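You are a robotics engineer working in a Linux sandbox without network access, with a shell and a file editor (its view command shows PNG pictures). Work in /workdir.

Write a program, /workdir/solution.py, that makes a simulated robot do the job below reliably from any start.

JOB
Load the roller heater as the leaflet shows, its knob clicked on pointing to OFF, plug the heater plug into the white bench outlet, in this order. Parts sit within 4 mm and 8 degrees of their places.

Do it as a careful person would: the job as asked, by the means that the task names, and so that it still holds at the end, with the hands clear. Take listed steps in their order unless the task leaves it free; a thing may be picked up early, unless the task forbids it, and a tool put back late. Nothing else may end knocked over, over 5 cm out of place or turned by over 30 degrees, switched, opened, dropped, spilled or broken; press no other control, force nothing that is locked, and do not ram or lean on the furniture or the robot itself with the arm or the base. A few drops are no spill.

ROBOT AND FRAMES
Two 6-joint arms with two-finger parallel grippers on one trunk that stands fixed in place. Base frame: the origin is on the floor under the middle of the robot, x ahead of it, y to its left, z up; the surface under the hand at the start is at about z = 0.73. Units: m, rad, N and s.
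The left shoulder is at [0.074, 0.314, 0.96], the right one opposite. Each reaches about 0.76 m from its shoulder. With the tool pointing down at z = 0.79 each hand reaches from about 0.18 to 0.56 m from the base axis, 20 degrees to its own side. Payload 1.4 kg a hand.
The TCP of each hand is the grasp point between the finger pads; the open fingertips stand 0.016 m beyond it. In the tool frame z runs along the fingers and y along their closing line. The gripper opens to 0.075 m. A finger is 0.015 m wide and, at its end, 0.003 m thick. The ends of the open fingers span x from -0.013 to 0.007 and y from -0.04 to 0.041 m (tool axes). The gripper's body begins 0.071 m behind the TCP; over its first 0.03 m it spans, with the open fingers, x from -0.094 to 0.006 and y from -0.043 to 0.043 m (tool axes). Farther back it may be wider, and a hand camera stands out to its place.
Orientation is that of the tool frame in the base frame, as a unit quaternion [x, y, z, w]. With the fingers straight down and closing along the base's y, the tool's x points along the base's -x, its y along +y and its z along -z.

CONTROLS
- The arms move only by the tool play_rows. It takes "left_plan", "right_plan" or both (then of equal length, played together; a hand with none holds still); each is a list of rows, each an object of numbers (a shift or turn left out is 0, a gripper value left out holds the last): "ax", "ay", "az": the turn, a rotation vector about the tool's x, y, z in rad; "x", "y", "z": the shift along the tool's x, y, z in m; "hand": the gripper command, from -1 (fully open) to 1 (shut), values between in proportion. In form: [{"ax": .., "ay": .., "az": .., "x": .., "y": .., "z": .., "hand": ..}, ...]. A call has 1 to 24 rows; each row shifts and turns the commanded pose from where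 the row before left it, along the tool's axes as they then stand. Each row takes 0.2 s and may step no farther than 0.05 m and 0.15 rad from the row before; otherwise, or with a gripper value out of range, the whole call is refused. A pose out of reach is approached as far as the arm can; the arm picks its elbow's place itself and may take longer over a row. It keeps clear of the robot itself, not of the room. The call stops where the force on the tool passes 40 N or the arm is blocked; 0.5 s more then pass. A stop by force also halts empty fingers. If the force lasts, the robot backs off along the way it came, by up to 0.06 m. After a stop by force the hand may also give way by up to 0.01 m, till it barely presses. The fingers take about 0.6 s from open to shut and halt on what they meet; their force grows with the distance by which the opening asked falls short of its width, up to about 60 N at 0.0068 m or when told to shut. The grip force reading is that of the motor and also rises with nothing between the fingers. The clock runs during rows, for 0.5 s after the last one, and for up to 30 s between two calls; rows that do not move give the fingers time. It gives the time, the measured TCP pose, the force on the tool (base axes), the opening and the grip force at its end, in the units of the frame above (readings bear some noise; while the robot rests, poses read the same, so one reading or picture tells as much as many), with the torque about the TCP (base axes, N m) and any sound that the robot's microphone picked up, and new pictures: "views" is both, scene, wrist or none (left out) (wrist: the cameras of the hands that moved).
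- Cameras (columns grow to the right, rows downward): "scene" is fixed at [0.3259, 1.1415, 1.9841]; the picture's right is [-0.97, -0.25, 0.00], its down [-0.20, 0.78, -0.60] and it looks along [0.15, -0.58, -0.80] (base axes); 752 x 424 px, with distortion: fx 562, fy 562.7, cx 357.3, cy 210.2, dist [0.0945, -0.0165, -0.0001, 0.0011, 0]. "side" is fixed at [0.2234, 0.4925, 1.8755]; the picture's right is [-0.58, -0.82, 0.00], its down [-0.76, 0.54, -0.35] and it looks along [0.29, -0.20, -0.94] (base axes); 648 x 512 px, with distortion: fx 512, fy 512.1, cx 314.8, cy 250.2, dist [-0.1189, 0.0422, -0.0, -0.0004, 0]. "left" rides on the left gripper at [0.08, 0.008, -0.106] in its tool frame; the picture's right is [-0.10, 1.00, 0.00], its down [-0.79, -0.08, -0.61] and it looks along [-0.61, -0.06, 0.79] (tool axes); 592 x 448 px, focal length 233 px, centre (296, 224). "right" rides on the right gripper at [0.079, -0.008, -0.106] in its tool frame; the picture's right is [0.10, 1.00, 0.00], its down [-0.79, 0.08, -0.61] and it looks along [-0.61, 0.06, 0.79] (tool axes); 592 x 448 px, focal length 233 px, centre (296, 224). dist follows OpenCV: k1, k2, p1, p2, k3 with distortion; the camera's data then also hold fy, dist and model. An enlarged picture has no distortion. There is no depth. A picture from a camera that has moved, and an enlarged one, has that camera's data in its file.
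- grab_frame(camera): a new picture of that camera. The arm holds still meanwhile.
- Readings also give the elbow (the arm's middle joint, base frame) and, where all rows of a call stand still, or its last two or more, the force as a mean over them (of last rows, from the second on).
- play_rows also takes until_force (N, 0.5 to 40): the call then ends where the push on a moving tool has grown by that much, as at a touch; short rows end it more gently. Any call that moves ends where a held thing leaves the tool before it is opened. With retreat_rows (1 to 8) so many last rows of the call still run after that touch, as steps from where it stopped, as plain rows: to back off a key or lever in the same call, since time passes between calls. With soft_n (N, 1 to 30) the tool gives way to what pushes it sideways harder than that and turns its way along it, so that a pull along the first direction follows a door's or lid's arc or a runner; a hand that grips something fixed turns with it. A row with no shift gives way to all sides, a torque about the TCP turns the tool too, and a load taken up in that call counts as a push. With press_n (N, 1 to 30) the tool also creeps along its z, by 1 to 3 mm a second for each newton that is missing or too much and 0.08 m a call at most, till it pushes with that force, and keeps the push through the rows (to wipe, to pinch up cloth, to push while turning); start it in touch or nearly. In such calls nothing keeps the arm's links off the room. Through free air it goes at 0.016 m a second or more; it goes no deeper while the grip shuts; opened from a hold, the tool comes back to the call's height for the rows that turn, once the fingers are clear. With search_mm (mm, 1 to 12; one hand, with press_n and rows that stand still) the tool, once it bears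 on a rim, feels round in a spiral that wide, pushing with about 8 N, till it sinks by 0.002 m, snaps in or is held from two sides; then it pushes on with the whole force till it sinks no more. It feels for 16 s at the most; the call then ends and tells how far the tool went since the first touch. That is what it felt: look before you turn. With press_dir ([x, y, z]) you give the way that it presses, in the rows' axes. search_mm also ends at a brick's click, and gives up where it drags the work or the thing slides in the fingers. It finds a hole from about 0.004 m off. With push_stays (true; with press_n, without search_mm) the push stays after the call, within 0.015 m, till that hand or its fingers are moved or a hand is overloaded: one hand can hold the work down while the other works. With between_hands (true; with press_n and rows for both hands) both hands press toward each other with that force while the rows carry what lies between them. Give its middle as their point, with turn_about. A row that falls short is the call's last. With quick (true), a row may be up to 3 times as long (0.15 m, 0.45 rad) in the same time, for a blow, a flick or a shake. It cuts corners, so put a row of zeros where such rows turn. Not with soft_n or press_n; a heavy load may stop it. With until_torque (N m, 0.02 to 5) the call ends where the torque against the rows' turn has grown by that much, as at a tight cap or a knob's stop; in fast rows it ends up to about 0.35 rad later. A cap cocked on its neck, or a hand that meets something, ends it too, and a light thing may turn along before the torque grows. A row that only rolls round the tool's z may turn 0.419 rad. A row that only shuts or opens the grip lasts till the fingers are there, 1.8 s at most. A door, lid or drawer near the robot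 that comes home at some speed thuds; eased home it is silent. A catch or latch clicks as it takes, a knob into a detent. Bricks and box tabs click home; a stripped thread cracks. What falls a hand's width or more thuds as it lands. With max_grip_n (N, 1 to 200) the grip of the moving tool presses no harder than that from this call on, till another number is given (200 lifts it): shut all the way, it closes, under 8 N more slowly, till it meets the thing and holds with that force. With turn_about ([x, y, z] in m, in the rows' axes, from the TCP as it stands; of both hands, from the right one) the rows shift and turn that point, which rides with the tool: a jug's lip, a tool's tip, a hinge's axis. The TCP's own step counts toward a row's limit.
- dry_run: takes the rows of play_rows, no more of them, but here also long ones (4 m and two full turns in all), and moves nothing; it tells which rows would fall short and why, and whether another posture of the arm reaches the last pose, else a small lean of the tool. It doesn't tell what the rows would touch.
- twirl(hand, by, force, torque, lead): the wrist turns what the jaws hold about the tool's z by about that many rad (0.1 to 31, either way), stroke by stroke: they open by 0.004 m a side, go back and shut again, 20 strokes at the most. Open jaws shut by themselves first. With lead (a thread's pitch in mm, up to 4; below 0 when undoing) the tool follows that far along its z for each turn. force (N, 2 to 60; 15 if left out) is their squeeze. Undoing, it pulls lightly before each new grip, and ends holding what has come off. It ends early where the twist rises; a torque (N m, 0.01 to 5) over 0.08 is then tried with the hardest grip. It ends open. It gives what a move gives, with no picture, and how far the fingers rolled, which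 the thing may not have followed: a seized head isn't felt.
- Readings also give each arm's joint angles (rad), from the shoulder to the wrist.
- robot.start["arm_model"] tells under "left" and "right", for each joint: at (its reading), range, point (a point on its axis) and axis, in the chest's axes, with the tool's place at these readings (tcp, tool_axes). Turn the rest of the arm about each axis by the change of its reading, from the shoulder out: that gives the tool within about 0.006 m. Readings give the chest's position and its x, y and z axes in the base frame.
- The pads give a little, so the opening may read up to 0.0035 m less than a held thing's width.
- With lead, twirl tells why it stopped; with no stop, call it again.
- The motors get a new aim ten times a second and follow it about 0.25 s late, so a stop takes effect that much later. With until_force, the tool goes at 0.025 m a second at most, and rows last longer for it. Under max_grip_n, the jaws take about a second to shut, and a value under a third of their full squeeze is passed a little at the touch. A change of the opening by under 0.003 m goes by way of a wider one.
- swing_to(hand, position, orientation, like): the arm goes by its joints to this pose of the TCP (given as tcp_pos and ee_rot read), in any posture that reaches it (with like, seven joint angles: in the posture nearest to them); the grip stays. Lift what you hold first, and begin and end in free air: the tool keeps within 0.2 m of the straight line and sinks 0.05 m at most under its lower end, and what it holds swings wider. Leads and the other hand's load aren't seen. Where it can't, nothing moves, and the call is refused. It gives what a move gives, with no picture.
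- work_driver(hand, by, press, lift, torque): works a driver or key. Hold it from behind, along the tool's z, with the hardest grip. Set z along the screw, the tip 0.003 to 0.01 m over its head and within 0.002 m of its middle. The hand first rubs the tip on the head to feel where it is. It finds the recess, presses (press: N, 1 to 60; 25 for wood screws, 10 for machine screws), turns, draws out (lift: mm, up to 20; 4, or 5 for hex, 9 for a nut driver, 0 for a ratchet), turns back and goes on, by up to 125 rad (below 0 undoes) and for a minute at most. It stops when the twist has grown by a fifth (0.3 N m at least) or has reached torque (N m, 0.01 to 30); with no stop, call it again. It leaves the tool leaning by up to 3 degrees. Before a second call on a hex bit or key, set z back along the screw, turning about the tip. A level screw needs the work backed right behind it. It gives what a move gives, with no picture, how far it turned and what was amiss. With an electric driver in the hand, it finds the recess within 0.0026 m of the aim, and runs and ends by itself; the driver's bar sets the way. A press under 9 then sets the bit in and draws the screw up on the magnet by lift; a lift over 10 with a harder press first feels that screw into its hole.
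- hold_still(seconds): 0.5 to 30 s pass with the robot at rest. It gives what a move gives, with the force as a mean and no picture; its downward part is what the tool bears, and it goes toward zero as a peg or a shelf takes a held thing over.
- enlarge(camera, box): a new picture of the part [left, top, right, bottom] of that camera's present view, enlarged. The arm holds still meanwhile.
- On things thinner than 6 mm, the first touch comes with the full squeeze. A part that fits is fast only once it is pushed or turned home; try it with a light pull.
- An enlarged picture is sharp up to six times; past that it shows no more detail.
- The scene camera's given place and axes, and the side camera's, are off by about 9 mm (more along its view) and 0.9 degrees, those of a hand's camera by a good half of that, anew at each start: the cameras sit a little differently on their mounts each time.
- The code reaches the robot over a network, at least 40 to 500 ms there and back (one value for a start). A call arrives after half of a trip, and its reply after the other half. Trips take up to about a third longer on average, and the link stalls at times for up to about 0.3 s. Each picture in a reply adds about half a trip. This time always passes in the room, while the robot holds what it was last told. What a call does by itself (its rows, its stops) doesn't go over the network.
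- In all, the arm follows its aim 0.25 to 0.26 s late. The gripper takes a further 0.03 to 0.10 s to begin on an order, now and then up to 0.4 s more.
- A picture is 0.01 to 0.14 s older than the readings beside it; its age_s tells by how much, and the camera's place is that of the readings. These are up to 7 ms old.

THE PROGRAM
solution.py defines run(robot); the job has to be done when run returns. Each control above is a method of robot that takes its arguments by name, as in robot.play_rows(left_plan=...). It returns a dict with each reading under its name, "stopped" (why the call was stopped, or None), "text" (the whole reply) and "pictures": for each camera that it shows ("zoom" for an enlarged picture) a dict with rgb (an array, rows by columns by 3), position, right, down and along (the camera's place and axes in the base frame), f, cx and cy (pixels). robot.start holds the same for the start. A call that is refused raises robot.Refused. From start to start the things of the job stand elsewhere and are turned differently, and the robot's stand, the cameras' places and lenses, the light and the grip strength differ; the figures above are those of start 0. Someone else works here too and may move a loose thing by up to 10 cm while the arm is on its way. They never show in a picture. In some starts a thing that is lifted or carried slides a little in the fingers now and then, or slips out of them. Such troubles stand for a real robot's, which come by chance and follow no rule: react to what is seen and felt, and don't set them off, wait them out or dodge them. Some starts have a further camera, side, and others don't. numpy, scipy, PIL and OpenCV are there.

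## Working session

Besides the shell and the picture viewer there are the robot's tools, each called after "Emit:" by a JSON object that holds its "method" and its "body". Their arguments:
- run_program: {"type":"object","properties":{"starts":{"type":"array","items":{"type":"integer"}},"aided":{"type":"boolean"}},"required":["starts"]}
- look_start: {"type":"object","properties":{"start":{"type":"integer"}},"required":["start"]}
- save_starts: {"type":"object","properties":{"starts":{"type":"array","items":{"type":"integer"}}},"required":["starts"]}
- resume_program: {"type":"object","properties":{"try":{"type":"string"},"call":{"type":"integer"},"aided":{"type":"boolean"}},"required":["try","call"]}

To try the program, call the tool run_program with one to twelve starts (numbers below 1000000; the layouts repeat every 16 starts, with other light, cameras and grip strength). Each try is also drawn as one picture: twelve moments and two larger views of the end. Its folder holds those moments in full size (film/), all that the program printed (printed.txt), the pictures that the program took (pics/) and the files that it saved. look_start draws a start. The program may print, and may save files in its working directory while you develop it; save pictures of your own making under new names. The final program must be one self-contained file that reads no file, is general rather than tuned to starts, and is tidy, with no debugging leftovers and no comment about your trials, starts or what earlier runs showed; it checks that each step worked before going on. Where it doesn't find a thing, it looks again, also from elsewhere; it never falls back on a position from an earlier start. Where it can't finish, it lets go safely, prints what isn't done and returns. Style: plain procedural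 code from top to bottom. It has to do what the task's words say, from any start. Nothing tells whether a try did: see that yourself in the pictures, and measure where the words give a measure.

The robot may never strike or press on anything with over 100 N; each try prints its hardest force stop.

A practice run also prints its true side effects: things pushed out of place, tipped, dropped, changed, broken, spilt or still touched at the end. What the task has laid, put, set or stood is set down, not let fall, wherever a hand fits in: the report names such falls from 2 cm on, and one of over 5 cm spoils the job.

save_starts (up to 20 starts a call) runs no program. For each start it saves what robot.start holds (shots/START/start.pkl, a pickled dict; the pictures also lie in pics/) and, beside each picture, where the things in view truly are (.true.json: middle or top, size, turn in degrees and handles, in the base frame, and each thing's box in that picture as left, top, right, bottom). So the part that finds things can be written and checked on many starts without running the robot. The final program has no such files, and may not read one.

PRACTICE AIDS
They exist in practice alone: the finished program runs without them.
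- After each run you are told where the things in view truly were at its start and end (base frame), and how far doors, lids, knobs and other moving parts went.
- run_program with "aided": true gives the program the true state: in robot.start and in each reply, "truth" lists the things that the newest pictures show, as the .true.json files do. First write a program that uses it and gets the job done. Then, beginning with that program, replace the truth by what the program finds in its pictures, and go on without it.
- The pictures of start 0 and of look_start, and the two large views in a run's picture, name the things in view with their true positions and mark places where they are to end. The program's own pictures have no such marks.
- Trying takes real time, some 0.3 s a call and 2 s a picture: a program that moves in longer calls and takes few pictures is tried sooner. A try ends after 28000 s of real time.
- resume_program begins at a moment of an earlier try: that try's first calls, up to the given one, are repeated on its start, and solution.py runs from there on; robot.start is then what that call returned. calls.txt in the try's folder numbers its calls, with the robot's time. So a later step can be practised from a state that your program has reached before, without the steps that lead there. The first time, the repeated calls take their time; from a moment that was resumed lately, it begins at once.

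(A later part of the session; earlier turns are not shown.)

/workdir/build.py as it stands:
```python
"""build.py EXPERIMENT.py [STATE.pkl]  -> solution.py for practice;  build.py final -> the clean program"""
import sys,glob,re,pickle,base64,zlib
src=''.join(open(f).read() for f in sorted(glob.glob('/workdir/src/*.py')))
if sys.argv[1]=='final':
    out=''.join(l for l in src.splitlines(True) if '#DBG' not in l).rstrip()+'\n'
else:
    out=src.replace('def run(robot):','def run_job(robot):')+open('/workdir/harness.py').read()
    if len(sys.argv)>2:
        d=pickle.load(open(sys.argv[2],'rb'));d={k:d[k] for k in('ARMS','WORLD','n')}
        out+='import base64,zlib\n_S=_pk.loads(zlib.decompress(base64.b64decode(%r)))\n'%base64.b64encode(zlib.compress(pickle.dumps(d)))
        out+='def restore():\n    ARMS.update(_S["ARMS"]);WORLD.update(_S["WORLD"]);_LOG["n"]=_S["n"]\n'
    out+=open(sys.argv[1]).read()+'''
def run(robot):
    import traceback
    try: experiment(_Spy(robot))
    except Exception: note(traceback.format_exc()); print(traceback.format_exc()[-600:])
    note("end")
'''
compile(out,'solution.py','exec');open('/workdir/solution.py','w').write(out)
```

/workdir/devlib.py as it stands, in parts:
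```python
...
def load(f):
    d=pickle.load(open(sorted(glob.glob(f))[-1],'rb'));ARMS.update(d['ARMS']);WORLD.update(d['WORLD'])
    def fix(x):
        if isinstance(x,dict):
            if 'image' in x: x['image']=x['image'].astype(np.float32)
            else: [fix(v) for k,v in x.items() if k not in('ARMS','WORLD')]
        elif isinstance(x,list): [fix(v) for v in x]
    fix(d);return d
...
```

View /workdir/runs/041_start512/film.png

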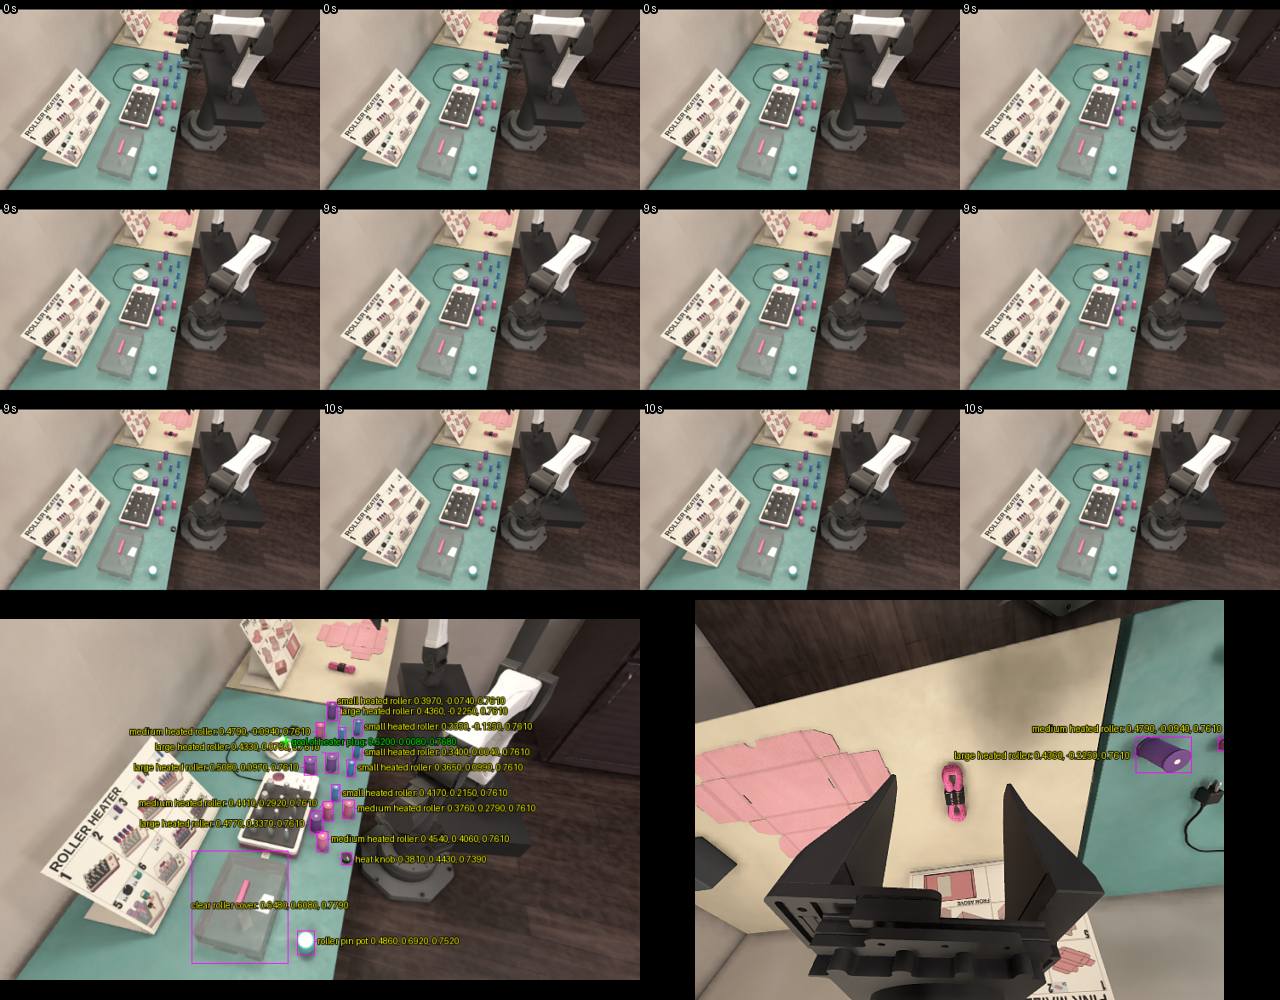

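```bash
cd /workdir && cat src/45_survey.py src/35_move.py
```

```text
def viewpoint(hand, target, swing, slant, distance, roll=0.0):
    """A tool pose in reach whose camera sees the target above the fingers, by slant off straight down.

    Swing turns the line of sight away from the one that leads out from the shoulder.
    """
    heading = azimuth(hand, target) + swing
    for more in np.arange(0, 50, 4) * DEGREE:
        sight = tool_pose((0, 0, 0), heading, slant + max(more - 12 * DEGREE, 0))[:3, 2]
        pose = tool_pose((0, 0, 0), heading, slant + more - 18 * DEGREE, roll)
        for extra in (0, 0.03, 0.06):
            trial = shifted(pose, target - (distance + extra) * sight - carried(pose, ARMS[hand]["mount"][:3, 3]))
            if joint_room(hand, trial) > 0.04 and clearance(trial, hand_points(hand, OPEN_GAP), obstacles()) > 0.022:
                return trial
    return None


def look_from(robot, hand, target, swing, slant, distance, roll=0.0, radius=None):
    """Take the hand to a viewpoint and give its picture, or None."""
    pose = viewpoint(hand, np.asarray(target, float), swing * DEGREE, slant * DEGREE, distance, roll * DEGREE)
    if pose is None or not park(robot, other(hand)) or not travel(robot, hand, pose):
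        return None
    return look(robot, hand, target if radius else None, radius)


def calibrate_fingers(robot, hand):
    """Find the fingertips against the wall, which tells how the camera sits on its mount."""
    side = 1 if hand == "left" else -1
    for heading, pitch in ((-15, 70), (0, 62), (-35, 75), (25, 66), (0, 85)):
        goal = tool_pose((0.48, 0.2 * side, 1.05), heading * side * DEGREE, pitch * DEGREE)
        if travel(robot, hand, goal, OPEN_GAP):
            tips = fingertips_in(look(robot, hand, tool_of(hand)[:3, 3], 0.06), ARMS[hand]["gap"])
            if tips is not None:
                ARMS[hand]["fingertips"].append(tips)
                adjust_calibration(2)
                return True
    return False


def find_heater(robot):
    """Look over the bench with the left hand till the heater is found."""
    for x, y, slant in ((0.55, 0.3, 30), (0.55, 0.1, 35), (0.55, 0.5, 35), (0.65, 0.3, 45), (0.4, 0.3, 20)):
        view = look_from(robot, "left", (x, y, BENCH_Z), 0, slant, 0.38)
        rough = None if view is None else heater_roughly(view)
        if rough is not None:
            WORLD["heater"] = rough
            if sight_heater(view, coarse=True):
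                adjust_calibration()
                return True
    return False


def calibrate_arm(robot, hand, looks, needed):
    """Look at the heater from several sides and solve for the arm's errors. Gives the pictures."""
    views, unused = [], []
    sightings = ARMS[hand]["sightings"]
    for swing, slant, distance, roll in looks:
        if len(sightings) >= needed:
            break
        middle = carried(WORLD["heater"], (0, -0.03, PLATE_Z))
        view = look_from(robot, hand, middle, swing, slant, distance, roll, 0.14 if hand == "right" else None)
        if view is None:
            continue
        views.append(view)
        if not (len(sightings) >= 3 and sight_heater(view) or sight_heater(view, coarse=True)):
            unused.append(view)
            continue
        adjust_calibration(2)
        unused = [old for old in unused if not sight_heater(recalibrated(old), coarse=True)]
    adjust_calibration(2)
    return views


HEATER_LOOKS = {"left": [(25, 30, 0.3, 0), (50, 35, 0.26, -10), (20, 55, 0.24, 25), (0, 25, 0.22, 0),
                         (-20, 55, 0.24, -25), (-50, 35, 0.26, 10), (-20, 35, 0.42, -20), (0, 65, 0.3, 0),
                         (30, 45, 0.34, 15), (-30, 45, 0.3, 0), (0, 40, 0.28, 20)],
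                "right": [(0, 45, 0.42, 0), (25, 50, 0.36, 10), (0, 62, 0.32, 30), (-25, 55, 0.36, -15),
                          (10, 70, 0.42, 0), (-12, 48, 0.38, 15), (15, 58, 0.34, -20), (0, 52, 0.3, 0)]}
BENCH_LOOKS = {"left": [(0.68, 0.7, 48, 0.26), (0.46, 0.66, 15, 0.33), (0.46, 0.45, 15, 0.3), (0.34, 0.33, 8, 0.3),
                        (0.8, 0.33, 55, 0.24), (0.79, 0.08, 55, 0.24), (0.38, 0.08, 10, 0.33)],
               "right": [(0.33, 0.02, 10, 0.33), (0.66, -0.02, 45, 0.26), (0.7, -0.22, 45, 0.26), (0.42, -0.22, 8, 0.33)]}


def bench_edge(views):
    """Where the green bench ends in front of the heater, along the heater's x."""
    grid = level_grid((-0.4, -0.4), (-BODY_X, 0.4), 0, 0.005)
    green, seen = np.sum([flat_colours(view, carried(WORLD["heater"], grid), "bench", "seen") for view in views], (0, 3))
    return grid[(green > 0.4 * seen + 20).argmax(), 0, 0]


def survey(robot):
    """Calibrate both arms and find everything on the bench. Tells whether that worked."""
    if not (park(robot, "left") and calibrate_fingers(robot, "right") and park(robot, "right")
            and calibrate_fingers(robot, "left") and find_heater(robot)):
        return False
    views = []
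    for hand in ARMS:
        views += calibrate_arm(robot, hand, HEATER_LOOKS[hand], 9 if hand == "left" else 5)
        views += [look_from(robot, hand, (x, y, BENCH_Z + 0.03), 0, slant, distance)
                  for x, y, slant, distance in BENCH_LOOKS[hand]]
    views = [recalibrated(view) for view in views if view is not None]
    for view in views:
        notice(view)
    dump("survey", views=views)  #DBG
    if min(len(arm["sightings"]) for arm in ARMS.values()) < 3:
        return False
    WORLD.update(lost=None, edge=bench_edge(views))
    note("edge", WORLD["edge"])  #DBG
    search(robot)
    dump("world")  #DBG
    return True


def search(robot):
    """Look for what is missing: first near where it was lost, then all over the bench from several sides."""
    near = WORLD["lost"]
    looks = [(hand, (x, y), swing, slant + more, distance) for swing, more in ((25, 5), (-25, 5), (0, -8))
             for hand in ARMS for x, y, slant, distance in BENCH_LOOKS[hand][::-1]]
    if near is not None:
        hand = "left" if near[1] > -0.05 else "right"
        looks = [(hand, near[:2], swing, 25, 0.28) for swing in (0, 40, -40)] + looks
    for hand, place, swing, slant, distance in looks:
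        if not missing():
            break
        note("search", missing(), hand, place, swing)  #DBG
        WORLD["unexplored"] = UNEXPLORED
        view = look_from(robot, hand, (*place, BENCH_Z + 0.03), swing, slant, distance)
        if view is not None:
            notice(view)
            if missing() and (near is not None or swing <= 0):
                add_sightings(view, [fallen_rollers])
            dump("search", view=view)  #DBG
    WORLD.update(unexplored=[], lost=None)
    return not missing()


# ---------------------------------------------------------------- moving

OPEN_GAP = 0.075
SWING_PLAY = 0.0018    # backlash of the first joint, which no weight takes up
EVERYWHERE = (0.6, 0.3, 0, 0.5, 0.9, 0)    # the ground plan of an obstacle that covers all within reach
UNEXPLORED = [(*EVERYWHERE, BENCH_Z + 0.105)]    # as high as anything on the bench


def take_readings(reply):
    heard = reply["text"].partition("heard:")[2].partition("\n")[0]
    if "snap" in heard or "pop" in heard:
        WORLD["clicked"] = heard.rfind("snap") > heard.rfind("pop")
    for hand, arm in ARMS.items():
        arm["raw"] = pose_at(reply[hand + "_tcp_pos"], Rotation.from_quat(reply[hand + "_ee_rot"]).as_rotvec())
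        joints = joints_for(hand, arm["raw"])
        arm["swing"] = np.clip(arm.get("swing", joints[0]), joints[0] - SWING_PLAY, joints[0] + SWING_PLAY)
        arm["read"] = chain(hand, np.r_[arm["swing"], joints[1:]])[0]
        arm["joints"] = reply[hand + "_joint angles"]
        arm["gap"] = reply[hand + "_finger_gap"]
        arm["force"] = np.array(reply[hand + "_wrist_force"])
        slipped = f"({hand} hand): the held thing left the tool" in (reply.get("stopped") or "")
        if arm["load"] is not None and (slipped or arm["gap"] < arm["load"]["width"] - 0.008):
            note("lost", hand, arm["load"]["kind"], arm["gap"], tool_of(hand)[:3, 3])  #DBG
            note_fall(hand)


def begin(start):
    WORLD.clear()
    WORLD.update(heater=pose_at((1, 0, BENCH_Z)), things=[], unexplored=UNEXPLORED, lost=None, clicked=False)
    for hand in SHOULDER:
        ARMS[hand] = {"errors": USUAL_ERRORS, "fingertips": [], "sightings": [], "lag": np.zeros(6), "load": None,
                      "unsure": False, "bench colour": np.array([90.0, 130.0, 120.0])}
    take_readings(start)
    for hand, arm in ARMS.items():
        picture = start["pictures"][hand]
        arm["mount"] = inverse(arm["raw"]) @ given_pose(picture)
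        arm["picture size"], arm["f"] = picture["rgb"].shape[1::-1], picture["f"]
        arm["command"] = arm["read"]


def play(robot, hand, commands, gap=None, leash=0.025, **options):
    """Take the commanded pose through these poses, one a row, as long as the arm follows. Gives the last reply."""
    arm = ARMS[hand]
    for first in range(0, len(commands), 24):
        rows = []
        for command in commands[first:first + 24]:
            step = inverse(arm["command"]) @ command
            values = np.r_[step[:3, 3], Rotation.from_matrix(step[:3, :3]).as_rotvec()]
            rows.append(dict(zip(("x", "y", "z", "ax", "ay", "az"), values.tolist())))
            arm["command"] = command
        if gap is not None:
            rows[0]["hand"] = float(np.clip(1 - 2 * gap / OPEN_GAP, -1, 1))
        reply = robot.play_rows(**{hand + "_plan": rows}, **options)
        take_readings(reply)
        if reply["stopped"] or "out of reach" in reply["text"]:
            arm.update(command=arm["read"], lag=np.zeros(6), unsure=True)
            note("resync", hand, reply["stopped"], arm["force"])  #DBG
            break
        if np.linalg.norm((arm["read"] - arm["command"])[:3, 3]) > leash + 0.012 * weight_in(hand):
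            arm["unsure"] = True
            note("astray", hand, change_to(arm["read"], arm["command"]) * 1e3, arm["force"])  #DBG
            break
    return reply


def follow(robot, hand, stretches, speed=0.2, gap=None, **options):
    """Follow stretches of true tool poses, easing into and out of each. Gives the last reply."""
    arm = ARMS[hand]
    commands = [arm["command"]]
    for stretch in stretches:
        aims = [nudged(pose, arm["lag"]) for pose in command_for(hand, stretch)]
        poses = np.array([commands[-1]] + aims)
        changes = change_to(poses[1:], poses[:-1])
        lengths = np.max([np.linalg.norm(changes[:, :3], axis=1), np.linalg.norm(changes[:, 3:], axis=1) / 3.2,
                          np.abs(np.diff(joints_for(hand, poses), axis=0)).max(1) / 5], 0)
        marks = np.r_[0, np.cumsum(lengths + 1e-9)]
        count = int(np.ceil(1.45 * marks[-1] / (0.2 * speed)))
        time = np.arange(1, count + 1) / count
        for mark in marks[-1] * (0.25 * time + 0.75 * np.sin(time * np.pi / 2) ** 2) * (1 - 1e-9):
            k = min(np.searchsorted(marks, mark), len(changes)) - 1
            commands.append(nudged(poses[k], changes[k] * (mark - marks[k]) / (marks[k + 1] - marks[k])))
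    return play(robot, hand, commands[1:] + commands[-1:], gap, **options)


def move(robot, hand, goal, speed=0.12, gap=None, **options):
    """Go straight to a true pose. Tells whether nothing stopped the move."""
    return not follow(robot, hand, [goal[None]], speed, gap, **options)["stopped"]


def settle(robot, hand, goal, tolerance=0.0008, tries=3, back=UP, too_high=0.003):
    """Come down to rest at a pose in spite of the joints' friction, by coming in anew with a corrected aim."""
    if not move(robot, hand, goal, 0.08):
        return False
    for attempt in range(tries + 1):
        miss = change_to(goal, tool_of(hand))
        note("settle", hand, attempt, miss * 1e3)  #DBG
        there = np.linalg.norm(miss[:2]) < tolerance and -too_high < miss[2] < max(tolerance, 0.003)
        if there or attempt == tries or np.linalg.norm(miss[:3]) > 0.016:
            break
        ARMS[hand]["lag"] = ARMS[hand]["lag"] + miss * [0.9, 0.9, 0.7, 0.7, 0.7, 0.7]
        if follow(robot, hand, [shifted(goal, 0.011 * back)[None], goal[None]], 0.06)["stopped"]:
            return False
    return np.linalg.norm(miss[:3]) < 0.006


def set_gap(robot, hand, gap):
    play(robot, hand, [ARMS[hand]["command"]], gap)


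def grip(robot, hand, force):
    """Shut the fingers and give the width that they hold."""
    play(robot, hand, [ARMS[hand]["command"]] * 2, 0.0, max_grip_n=force)
    return ARMS[hand]["gap"]


# ---------------------------------------------------------------- keeping clear of things
# An obstacle is an upright block with round corners: x, y, yaw, half length, half width, corner radius, top.

def hand_points(hand, gap):
    """Points on the surface of the hand and its camera, in the tool's frame."""
    heights, backs, thicknesses = np.array(FINGER[::-1]).T
    points = []
    for z in (0.016, 0.009, 0.001, -0.009, -0.02, -0.032, -0.045, -0.058):
        back, thick = np.interp(z, heights, backs), np.interp(z, heights, thicknesses)
        points += [(x, sign * (gap / 2 + y), z) for x in np.linspace(back, 0.006, 2 + int((0.006 - back) / 0.014))
                   for y in (0, thick) for sign in (-1, 1)]
    for z, wide in ((-0.068, max(gap / 2 + 0.028, 0.044)), (-0.09, 0.044)):
        points += [(x, y, z) for x in (-0.094, 0.007) for y in np.linspace(-wide, wide, 9)]
        points += [(x, y, z) for x in np.linspace(-0.08, -0.008, 5) for y in (-wide, wide)]
    points += [(0.03 * np.cos(a) - TOOL_SIDE, 0.03 * np.sin(a), z) for a in np.arange(8) * np.pi / 4
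               for z in (-0.12, -0.16, -0.2)]
    mount = ARMS[hand]["mount"]
    camera = carried(mount, np.transpose(combinations((-0.011, 0, 0.011), (-0.011, 0.011), (-0.022, 0))))
    rod = np.linspace((-0.01, 0, -0.125), camera.mean(0), 9)
    return np.vstack([points, camera, rod + (0, 0, 0.005)])


def distances(points, obstacles):
    """For each point, how far it is from the nearest obstacle or the bench; below zero inside one."""
    points = np.asarray(points, np.float32)
    result = points[..., 2] - BENCH_Z
    low, high = points.reshape(-1, 3).min(0), points.reshape(-1, 3).max(0)
    for x, y, yaw, length, width, radius, top in np.asarray(obstacles).tolist():
        size = length + width + radius + 0.03
        if top < low[2] - 0.03 or not (low[0] - size < x < high[0] + size and low[1] - size < y < high[1] + size):
            continue
        near = points[..., 2] < top + 0.03
        dx, dy, dz = (points[near] - np.float32([x, y, top])).T
        a = np.abs(dx * np.cos(yaw) + dy * np.sin(yaw)) - length
        b = np.abs(dy * np.cos(yaw) - dx * np.sin(yaw)) - width
        side = np.hypot(np.maximum(a, 0), np.maximum(b, 0)) + np.minimum(np.maximum(a, b), 0) - radius
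        away = np.hypot(np.maximum(side, 0), np.maximum(dz, 0)) + np.minimum(np.maximum(side, dz), 0)
        result[near] = np.minimum(result[near], away)
    return np.minimum(result, 0.03)


def clearance(poses, points, obstacles):
    return distances(carried(poses, points), obstacles).min(-1)


def block(pose, length, width, radius, top, centre=(0, 0)):
    return (*carried(pose, (*centre, 0))[:2], yaw_of(pose), length, width, radius, top)


def heater_blocks():
    heater = WORLD["heater"]
    body = block(heater, BODY_X - 0.015, (BODY_Y[1] - BODY_Y[0]) / 2 - 0.015, 0.015, heater[2, 3] + BODY_Z,
                 (0, sum(BODY_Y) / 2))
    return [body, block(heater, PLATE_X, PLATE_Y, 0, heater[2, 3] + PLATE_Z)] + [
        block(heater, 0, 0, ROWS[kind]["peg"], heater[2, 3] + PEG_TOP, (x, y)) for kind, x, y in PEGS]


def obstacles(but=None):
    """The heater, the leaflet behind it and all things that are not in a hand, but this one."""
    found = heater_blocks() + [block(WORLD["heater"], *LEAFLET)] + WORLD["unexplored"]
    for thing in WORLD["things"]:
        if thing is not but and thing["state"] != "held":
            found += blocks_of(thing)
    return found


def raised(hand, pose, level):
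    """The pose lifted to a level, and drawn in toward the shoulder as far as that takes."""
    inward = unit((SHOULDER[hand] - pose[:3, 3]) * [1, 1, 0])
    if level <= pose[2, 3]:
        return pose
    trials = np.array([shifted(pose, (level - pose[2, 3]) * UP + draw * inward) for draw in np.arange(0, 0.1, 0.004)])
    return trials[(joint_room(hand, trials) > min(joint_room(hand, pose), 0) - 1e-6).argmax()]


def anything_moved():
    """Someone may have moved a loose thing to anywhere, so the whole bench counts as covered with the tallest."""
    heights = [ROUND[thing["kind"]][1] for thing in WORLD["things"] if thing["kind"] in ROUND and thing["state"] == "loose"]
    return [(*EVERYWHERE, BENCH_Z + max(heights + [0.015]) - 0.007)]


def kept_low(arcs, clear):
    """From arcs one above the other, the highest of them clear all along: a way that rises only where it has to."""
    needs = len(arcs) - np.cumprod(clear[::-1], 0).sum(0)
    places = np.arange(len(needs))
    return arcs[(needs - np.maximum(np.abs(places[:, None] - places) - 1, 0)).max(1), places]


def way_between(hand, start, goal, gap):
    """Stretches up, over and down that keep the hand and its load clear of everything, or None."""
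    load = ARMS[hand]["load"]
    points = np.vstack([hand_points(hand, gap)] + ([] if load is None else [carried(load["offset"], points_of(load["kind"]))]))
    blocks, least_room = obstacles() + anything_moved(), min(joint_room(hand, start), 0) - 0.06
    count = 6 + int(np.abs(joints_for(hand, goal) - joints_for(hand, start)).max() / 0.04)
    for needed in (0.029, 0.02, 0.01)[not weight_in(hand):]:
        arcs, clear = [], []
        for level in np.arange(min(start[2, 3], goal[2, 3]), max(start[2, 3], goal[2, 3]) + 0.2, 0.01):
            ends = joints_for(hand, np.array([raised(hand, start, level), raised(hand, goal, level)]))
            arcs.append(chain(hand, np.linspace(*ends, count))[0])
            clear.append((joint_room(hand, arcs[-1]) > least_room) & (clearance(arcs[-1], points, blocks) >= needed))
            if clear[-1].all():
                arc = arcs[-1] if load is None else kept_low(np.array(arcs), np.array(clear))
                up, down = (abs((one - two)[2, 3]) > 0.002 for one, two in ((arc[0], start), (arc[-1], goal)))
                return [arc[:1]] * int(up) + [arc[1:]] + [goal[None]] * int(down)
    return None


def drawn_in(hand, pose):
    return shifted(pose, 0.1 * unit((SHOULDER[hand] - pose[:3, 3]) * [1, 1, 0]) + 0.03 * UP)


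def way_to(hand, goal, gap):
    """A clear way from here to a goal, if need be by way of poses nearer to the robot, or None."""
    start = tool_of(hand)
    back, ahead = drawn_in(hand, start), drawn_in(hand, goal)
    for stops in ([], [ahead], [back], [back, ahead], [rest_pose(hand)], [back, rest_pose(hand), ahead]):
        legs = [way_between(hand, *ends, gap) for ends in zip([start] + stops, stops + [goal])]
        if all(legs):
            return sum(legs, [])
    return None


def travel(robot, hand, goal, gap=None):
    """Go to a true pose by a clear way, gently with a load. Tells whether the tool got there."""
    arm = ARMS[hand]
    speed = 0.2 if arm["load"] is None else 0.12
    way = way_to(hand, goal, max(arm["gap"], gap or 0))
    if way is None:
        note("no way", hand, goal[:3, 3])  #DBG
        return False
    arm["lag"] = np.zeros(6)
    if follow(robot, hand, way, speed, gap)["stopped"] or np.linalg.norm((tool_of(hand) - goal)[:3, 3]) > 0.04:
        return False
    if arm["unsure"]:
        renew_command(robot, hand, command_for(hand, goal))
    return np.linalg.norm((tool_of(hand) - goal)[:3, 3]) < 0.02


def renew_command(robot, hand, command):
    """In free air, set the commanded pose outright, since stops and pressing have moved it by an unknown bit."""
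    arm = ARMS[hand]
    note("renew", change_to(arm["read"], command) * 1e3)  #DBG
    try:
        take_readings(robot.swing_to(hand=hand, position=command[:3, 3].tolist(), like=list(arm["joints"]),
                                     orientation=Rotation.from_matrix(command[:3, :3]).as_quat().tolist()))
    except robot.Refused:
        note("refused")  #DBG
        return
    note("renewed", change_to(arm["read"], command) * 1e3)  #DBG
    arm.update(command=command, unsure=False)


def rest_pose(hand):
    side = 1 if hand == "left" else -1
    return tool_pose((0.25, 0.52 * side, 0.98), 0.5 * side, 0.0)


def park(robot, hand):
    return np.linalg.norm((rest_pose(hand) - tool_of(hand))[:3, 3]) < 0.03 or travel(robot, hand, rest_pose(hand))


def other(hand):
    return "right" if hand == "left" else "left"
```

Emit:
{"method": "save_starts", "body": {"starts": [512]}}

```text
shots/512: start.pkl, pics/000_scene.true.json, pics/000_right.true.json, pics/000_left.true.json, pics/000_side.true.json
```

```bash
cd /workdir && cat harness.py; cat ex/full.py; python -c "
import pickle
s=pickle.load(open('shots/512/start.pkl','rb'))
print(s['text'])
"; python build.py ex/full.py
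```

```text
# ---- development harness
import pickle as _pk, time as _time
np.set_printoptions(precision=2, suppress=True, linewidth=200)
_LOG = {"t": 0.0, "n": 0, "truth": None}
def note(*a):
    with open("log.txt", "a") as f:
        print("%6.1f #%d c%.0f" % (_LOG["t"], _LOG["n"], _time.process_time()), *[round(float(x), 4) if isinstance(x, (float, np.floating)) else x for x in a], file=f)
def _light(x):
    if isinstance(x, dict): return {k: (np.round(v).astype(np.uint8) if k == "image" else _light(v)) for k, v in x.items()}
    if isinstance(x, list): return [_light(v) for v in x]
    return x
def dump(tag, **data):
    data = _light(data); data.update(ARMS=ARMS, WORLD=WORLD, truth=_LOG["truth"], n=_LOG["n"])
    _pk.dump(data, open("d%04d_%s.pkl" % (_LOG["n"], tag), "wb"))
class _Spy:
    def __init__(self, robot): self._r = robot; self.start = robot.start; self.Refused = robot.Refused
    def __getattr__(self, name):
        f = getattr(self._r, name)
        def call(**k):
            r = f(**k); _LOG["n"] += 1; _LOG["t"] = r.get("time_s", _LOG["t"]); _LOG["truth"] = r.get("truth", _LOG["truth"]); _LOG["reply"] = r
            extra = [l for l in r["text"].split("\n") if not l.startswith(("left_", "right_", "time_s", "chest", "left joints", "right joints")) and l.strip() and "stops so far" not in l]
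            if name not in ("grab_frame", "enlarge") and extra: note("  text:", " | ".join(extra)[:330])
            return r
        return call
def experiment(robot):
    run_job(robot)

time_s: 0.0
left_tcp_pos: [0.2911, 0.2591, 1.0353]
left_ee_rot: [0.001, 1.0, -0.002, -0.01]
left_wrist_force: [-0.1, 0.3, -1.0]
left_moment: [-0.03, 0.04, -0.02]
left_finger_gap: 0.0751
left_grasp_force: 0.1
left_joint angles: [0.145, 0.061, 0.0, 1.546, 1.555, 1.566, 0.143]
left_elbow: [0.097, 0.2962, 1.2204]
right_tcp_pos: [0.2665, -0.0642, 0.9846]
right_ee_rot: [-0.001, 1.0, 0.001, 0.003]
right_wrist_force: [-0.1, -0.1, 0.2]
right_moment: [0.02, -0.01, 0.0]
right_finger_gap: 0.075
right_grasp_force: 0.0
right_joint angles: [0.757, 0.271, 0.0, 1.497, 1.368, 1.574, 0.756]
right_elbow: [0.1262, -0.2385, 1.2139]
chest position: [0.0001, 0.0002, 0.9599]
chest axes: [[1.0, 0.0, 0.0], [0.0, 1.0, 0.0], [0.0, 0.0, 1.0]]
```

Emit:
{"method": "run_program", "body": {"starts": [512,522]}}

```text
start 512: the program ran to its end; ended at 10 s after 4 calls; force stops 0; side effects: none; picture: runs/043_start512/film.png
truly, at the start (base frame, m): large heated roller middle [0.477, 0.337, 0.761], turned -142.0 degrees; large heated roller middle [0.433, 0.075, 0.761], turned -24.0 degrees; large heated roller middle [0.508, 0.097, 0.761], turned -69.0 degrees; large heated roller middle [0.436, -0.225, 0.761], turned 172.0 degrees; medium heated roller middle [0.479, -0.094, 0.761], turned 158.0 degrees; medium heated roller middle [0.441, 0.292, 0.761], turned 103.0 degrees; medium heated roller middle [0.376, 0.279, 0.761], turned 64.0 degrees; medium heated roller middle [0.454, 0.406, 0.761], turned -67.0 degrees; small heated roller middle [0.417, 0.215, 0.761], turned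 -25.0 degrees; small heated roller middle [0.397, -0.074, 0.761], turned -104.0 degrees; small heated roller middle [0.34, 0.004, 0.761], turned -75.0 degrees; small heated roller middle [0.335, -0.125, 0.761], turned 124.0 degrees; small heated roller middle [0.365, 0.099, 0.761], turned 174.0 degrees; roller pin pot middle [0.486, 0.692, 0.752], turned 125.0 degrees; clear roller cover middle [0.648, 0.608, 0.779], turned -100.0 degrees; heat knob middle [0.381, 0.443, 0.739], turned 22.0 degrees
truly, at the end (base frame, m): large heated roller middle [0.477, 0.337, 0.761], turned -142.0 degrees; large heated roller middle [0.433, 0.075, 0.761], turned -24.0 degrees; large heated roller middle [0.508, 0.097, 0.761], turned -69.0 degrees; large heated roller middle [0.436, -0.225, 0.761], turned 172.0 degrees; medium heated roller middle [0.479, -0.094, 0.761], turned 158.0 degrees; medium heated roller middle [0.441, 0.292, 0.761], turned 103.0 degrees; medium heated roller middle [0.376, 0.279, 0.761], turned 64.0 degrees; medium heated roller middle [0.454, 0.406, 0.761], turned -67.0 degrees; small heated roller middle [0.417, 0.215, 0.761], turned -25.0 degrees; small heated roller middle [0.397, -0.074, 0.761], turned -104.0 degrees; small heated roller middle [0.34, 0.004, 0.761], turned -75.0 degrees; small heated roller middle [0.335, -0.125, 0.761], turned 124.0 degrees; small heated roller middle [0.365, 0.099, 0.761], turned 174.0 degrees; roller pin pot middle [0.486, 0.692, 0.752], turned 125.0 degrees; clear roller cover middle [0.648, 0.608, 0.779], turned -100.0 degrees; heat knob middle [0.381, 0.443, 0.739], turned 22.0 degrees
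Not in place: large roller, large roller, large roller, large roller, medium roller, medium roller, medium roller, medium roller, small roller, small roller, small roller, small roller, small roller, knob, pot, cover, plug

start 522: the program ran to its end; ended at 493 s after 284 calls; force stops 0; side effects: none; picture: runs/043_start522/film.png
truly, at the start (base frame, m): large heated roller middle [0.361, -0.018, 0.761], turned -80.0 degrees; large heated roller middle [0.679, -0.143, 0.761], turned -29.0 degrees; large heated roller middle [0.513, 0.138, 0.761], turned -86.0 degrees; large heated roller middle [0.29, -0.078, 0.761], turned 144.0 degrees; medium heated roller middle [0.365, -0.157, 0.761], turned 72.0 degrees; medium heated roller middle [0.739, 0.278, 0.761], turned 134.0 degrees; medium heated roller middle [0.404, 0.309, 0.761], turned 17.0 degrees; medium heated roller middle [0.413, 0.233, 0.761], turned -7.0 degrees; small heated roller middle [0.461, 0.075, 0.761], turned 6.0 degrees; small heated roller middle [0.292, 0.066, 0.761], turned -112.0 degrees; small heated roller middle [0.488, -0.088, 0.761], turned -100.0 degrees; small heated roller middle [0.456, -0.017, 0.761], turned -102.0 degrees; small heated roller middle [0.466, 0.172, 0.761], turned -158.0 degrees; roller pin pot middle [0.391, 0.478, 0.752], turned -118.0 degrees; clear roller cover middle [0.585, 0.77, 0.779], turned -98.0 degrees; heat knob middle [0.416, 0.409, 0.739], turned -53.0 degrees
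truly, at the end (base frame, m): large heated roller middle [0.638, 0.353, 0.803], turned -48.0 degrees; large heated roller middle [0.423, 0.006, 0.748], turned 40.0 degrees; large heated roller middle [0.629, 0.299, 0.803], turned -66.0 degrees; large heated roller middle [0.648, 0.407, 0.803], turned -165.0 degrees; medium heated roller middle [0.365, -0.157, 0.761], turned 72.0 degrees; medium heated roller middle [0.446, 0.354, 0.761], turned 94.0 degrees; medium heated roller middle [0.404, 0.309, 0.761], turned 17.0 degrees; medium heated roller middle [0.413, 0.233, 0.761], turned -7.0 degrees; small heated roller middle [0.461, 0.075, 0.761], turned 6.0 degrees; small heated roller middle [0.292, 0.065, 0.761], turned -112.0 degrees; small heated roller middle [0.487, -0.088, 0.761], turned -98.0 degrees; small heated roller middle [0.461, -0.022, 0.761], turned -107.0 degrees; small heated roller middle [0.466, 0.172, 0.761], turned -159.0 degrees; roller pin pot middle [0.391, 0.478, 0.752], turned -118.0 degrees; clear roller cover middle [0.585, 0.77, 0.779], turned -98.0 degrees; heat knob middle [0.416, 0.409, 0.739], turned -53.0 degrees
Not in place: large roller, medium roller, medium roller, medium roller, medium roller, small roller, small roller, small roller, small roller, small roller, knob, pot, cover, plug
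```

```bash
cd /workdir; cat runs/043_start512/log.txt; grep -n "lost" runs/043_start522/log.txt; tail -60 runs/043_start522/log.txt | cut -c1-220
```

```text
   0.8 #1 c0   text: left hand out of reach, approached as far as the arm can: row 1 (row 1: joint 4 at its end (1 is at the shoulder); short by 0.011 m and 0.017 rad)
   0.8 #1 c0 resync left None [-0.3 -0.4 -0.9]
   3.9 #2 c0 renew [-1.01 -2.32  1.02 -4.59  3.92 -2.47]
   4.8 #3 c0 renewed [-0.92 -1.97  0.52 -5.1   5.87 -2.54]
   9.4 #4 c0 end
101: 308.0 #187 c16 lost right large 0.0002 [ 0.68 -0.13  0.85]
164: 449.4 #259 c26 lost left large 0.0016 [0.4  0.06 0.83]
 368.4 #217 c20 load_part large -3.1111
 368.4 #217 c21 relay -2.21 left (array([0.39, 0.17, 0.73]), array([-0., -0.,  1.]))
 368.4 #217 c21 approach left large [361.39  83.66 748.7 ] -2.7088 32.0428
 372.0 #220 c21 hover 0.9 [ 0.65  0.33 -0.93]
 372.0 #220 c22 approach left large [362.04  83.99 748.7 ] -2.5159 31.4504
 375.1 #223 c22 hover 0.8627 [ 0.34 -0.09 -1.43]
 378.9 #225 c22 astray left [ 16.72  -3.33  20.9  -12.03 -58.76  -1.06] [-0.1  0.8  6.8]
 378.9 #225 c22 settle left 0 [-16.39   3.02 -21.    10.79  57.73   1.14]
 380.7 #226 c22 load_part large -3.3665
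 380.7 #226 c23 relay -2.1649 left (array([0.46, 0.46, 0.73]), array([-0., -0.,  1.]))
 380.7 #226 c23 approach left large [362.38  83.9  748.7 ] -3.3665 35.489
 383.5 #227 c23 renew [ 2.38 -1.57  0.69  2.72 -3.36 -2.78]
 384.2 #228 c23 renewed [-0.95 -0.85 -1.51  3.87  5.38 -4.63]
 385.4 #230 c23 hover 0.9375 [ 1.24  0.32 -1.38]
 385.4 #230 c24 approach left large [363.62  84.21 748.7 ] -inf 180.0
 385.4 #230 c24 load_part large -inf
 385.4 #230 c25 relay -1.5512 right (array([0.43, 0.02, 0.75]), array([-0.58,  0.81,  0.  ]))
 385.4 #230 c25 approach right large [363.62  84.21 748.7 ] -1.5512 20.0338
 399.6 #235 c25 hover 0.9667 [-0.29  1.58 -1.41]
 403.0 #237 c25 settle right 0 [-0.96 -0.21 -4.49 -8.67  0.48  0.85]
 404.4 #238 c25 settle right 1 [-0.28  0.51 -1.16 -4.1  -0.33 -0.34]
 405.9 #239 c25 grip 37.5 37.4 [ 0.41 -1.42 -1.68 -1.53 -1.17 -0.78]
 405.9 #239 c25 tool_for -0.7718
 416.0 #243 c25 load 0.9512 [-1.75  0.09 -2.87 -1.64 20.87 -4.26] 37.5
 416.0 #243 c25 tool_for -0.8573
 420.0 #245 c25 settle right 0 [-0.02  0.1  -3.26  0.28  3.66 -2.29]
 421.6 #246 c25 settle right 1 [-0.57 -0.71 -1.08 -3.49  5.61 -3.07]
 422.9 #247 c25 set down [ 0.56  0.01 -0.66 -2.01 -2.74  1.26] [-0.8 -1.1  0.8]
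 425.8 #249 c25 load_part large -inf
 425.8 #249 c26 relay -1.9075 left (array([0.42, 0.12, 0.73]), array([-0., -0.,  1.]))
 425.8 #249 c26 approach left large [426.89  17.71 748.37] -1.5227 46.0
 440.6 #254 c26 hover 0.9571 [ 2.23 -1.1   0.98]
 444.0 #256 c26 settle left 0 [-2.    0.3  -3.47  0.49  6.16  0.57]
 445.5 #257 c26 settle left 1 [ 1.01 -0.03  0.62  0.45 -1.51 -2.62]
 446.9 #258 c26 grip 37.3 37.4 [-1.19 -0.31 -0.83 -2.55 -0.36 -0.58]
 446.9 #258 c26 tool_for -0.7538
 449.4 #259 c26   text: stopped in row 10 (left hand): the held thing left the tool; the commanded pose is now the measured one
 449.4 #259 c26 lost left large 0.0016 [0.4  0.06 0.83]
 449.4 #259 c26 resync left stopped in row 10 (left hand): the held thing left the tool; the commanded pose is now the measured one [ 0.2 -0.5  0. ]
 449.4 #259 c26 search ['large', 'small'] left [0.4  0.06] 0
 452.4 #260 c26 renew [-0.16  0.8   0.58 -2.38 -0.07  3.85]
 453.1 #261 c26 renewed [ 0.22  0.92  0.98 -0.43 -0.58  3.65]
 454.3 #263 c26 search ['small'] left [0.4  0.06] 40
 458.2 #266 c27 load_part large -inf
 458.2 #266 c27 relay -6.241 right (array([0.41, 0.04, 0.73]), array([-0., -0.,  1.]))
 458.2 #266 c28 approach right large [409.2   34.46 748.7 ] -6.241 30.0015
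 471.5 #271 c28 hover 0.8 [-2.77  1.23 -2.97]
 475.2 #273 c28 astray right [ 10.95   4.82  27.06  21.17 -48.91   3.67] [-0.1 -1.   6.1]
 475.2 #273 c28 settle right 0 [-10.58  -4.86 -27.34 -20.81  48.45  -3.94]
 477.0 #274 c28 load_part large -inf
 477.0 #274 c29 relay -5.704 right (array([0.41, 0.04, 0.73]), array([-0., -0.,  1.]))
 477.0 #274 c29 approach right large [406.44  35.69 748.7 ] -5.704 29.9677
 478.9 #275 c29 renew [-0.82  0.17 -4.6  -1.3   2.17  3.77]
 479.6 #276 c29 renewed [-1.22 -0.21 -3.9  -3.99  3.32  2.08]
 480.8 #278 c29 hover 0.8621 [ 0.19 -0.13 -2.48]
 484.5 #280 c29 astray right [  9.9    4.66  26.53  19.65 -44.62  -2.51] [-1.  -1.2  6.7]
 484.5 #280 c29 settle right 0 [ -9.55  -4.7  -26.83 -19.4   43.96   2.13]
 492.3 #283 c29 renew [ 3.51  0.28 -2.1   7.88  0.52  1.81]
 493.1 #284 c29 renewed [ 2.65  0.29 -1.8   7.88  0.52  2.45]
 493.1 #284 c29 end
```

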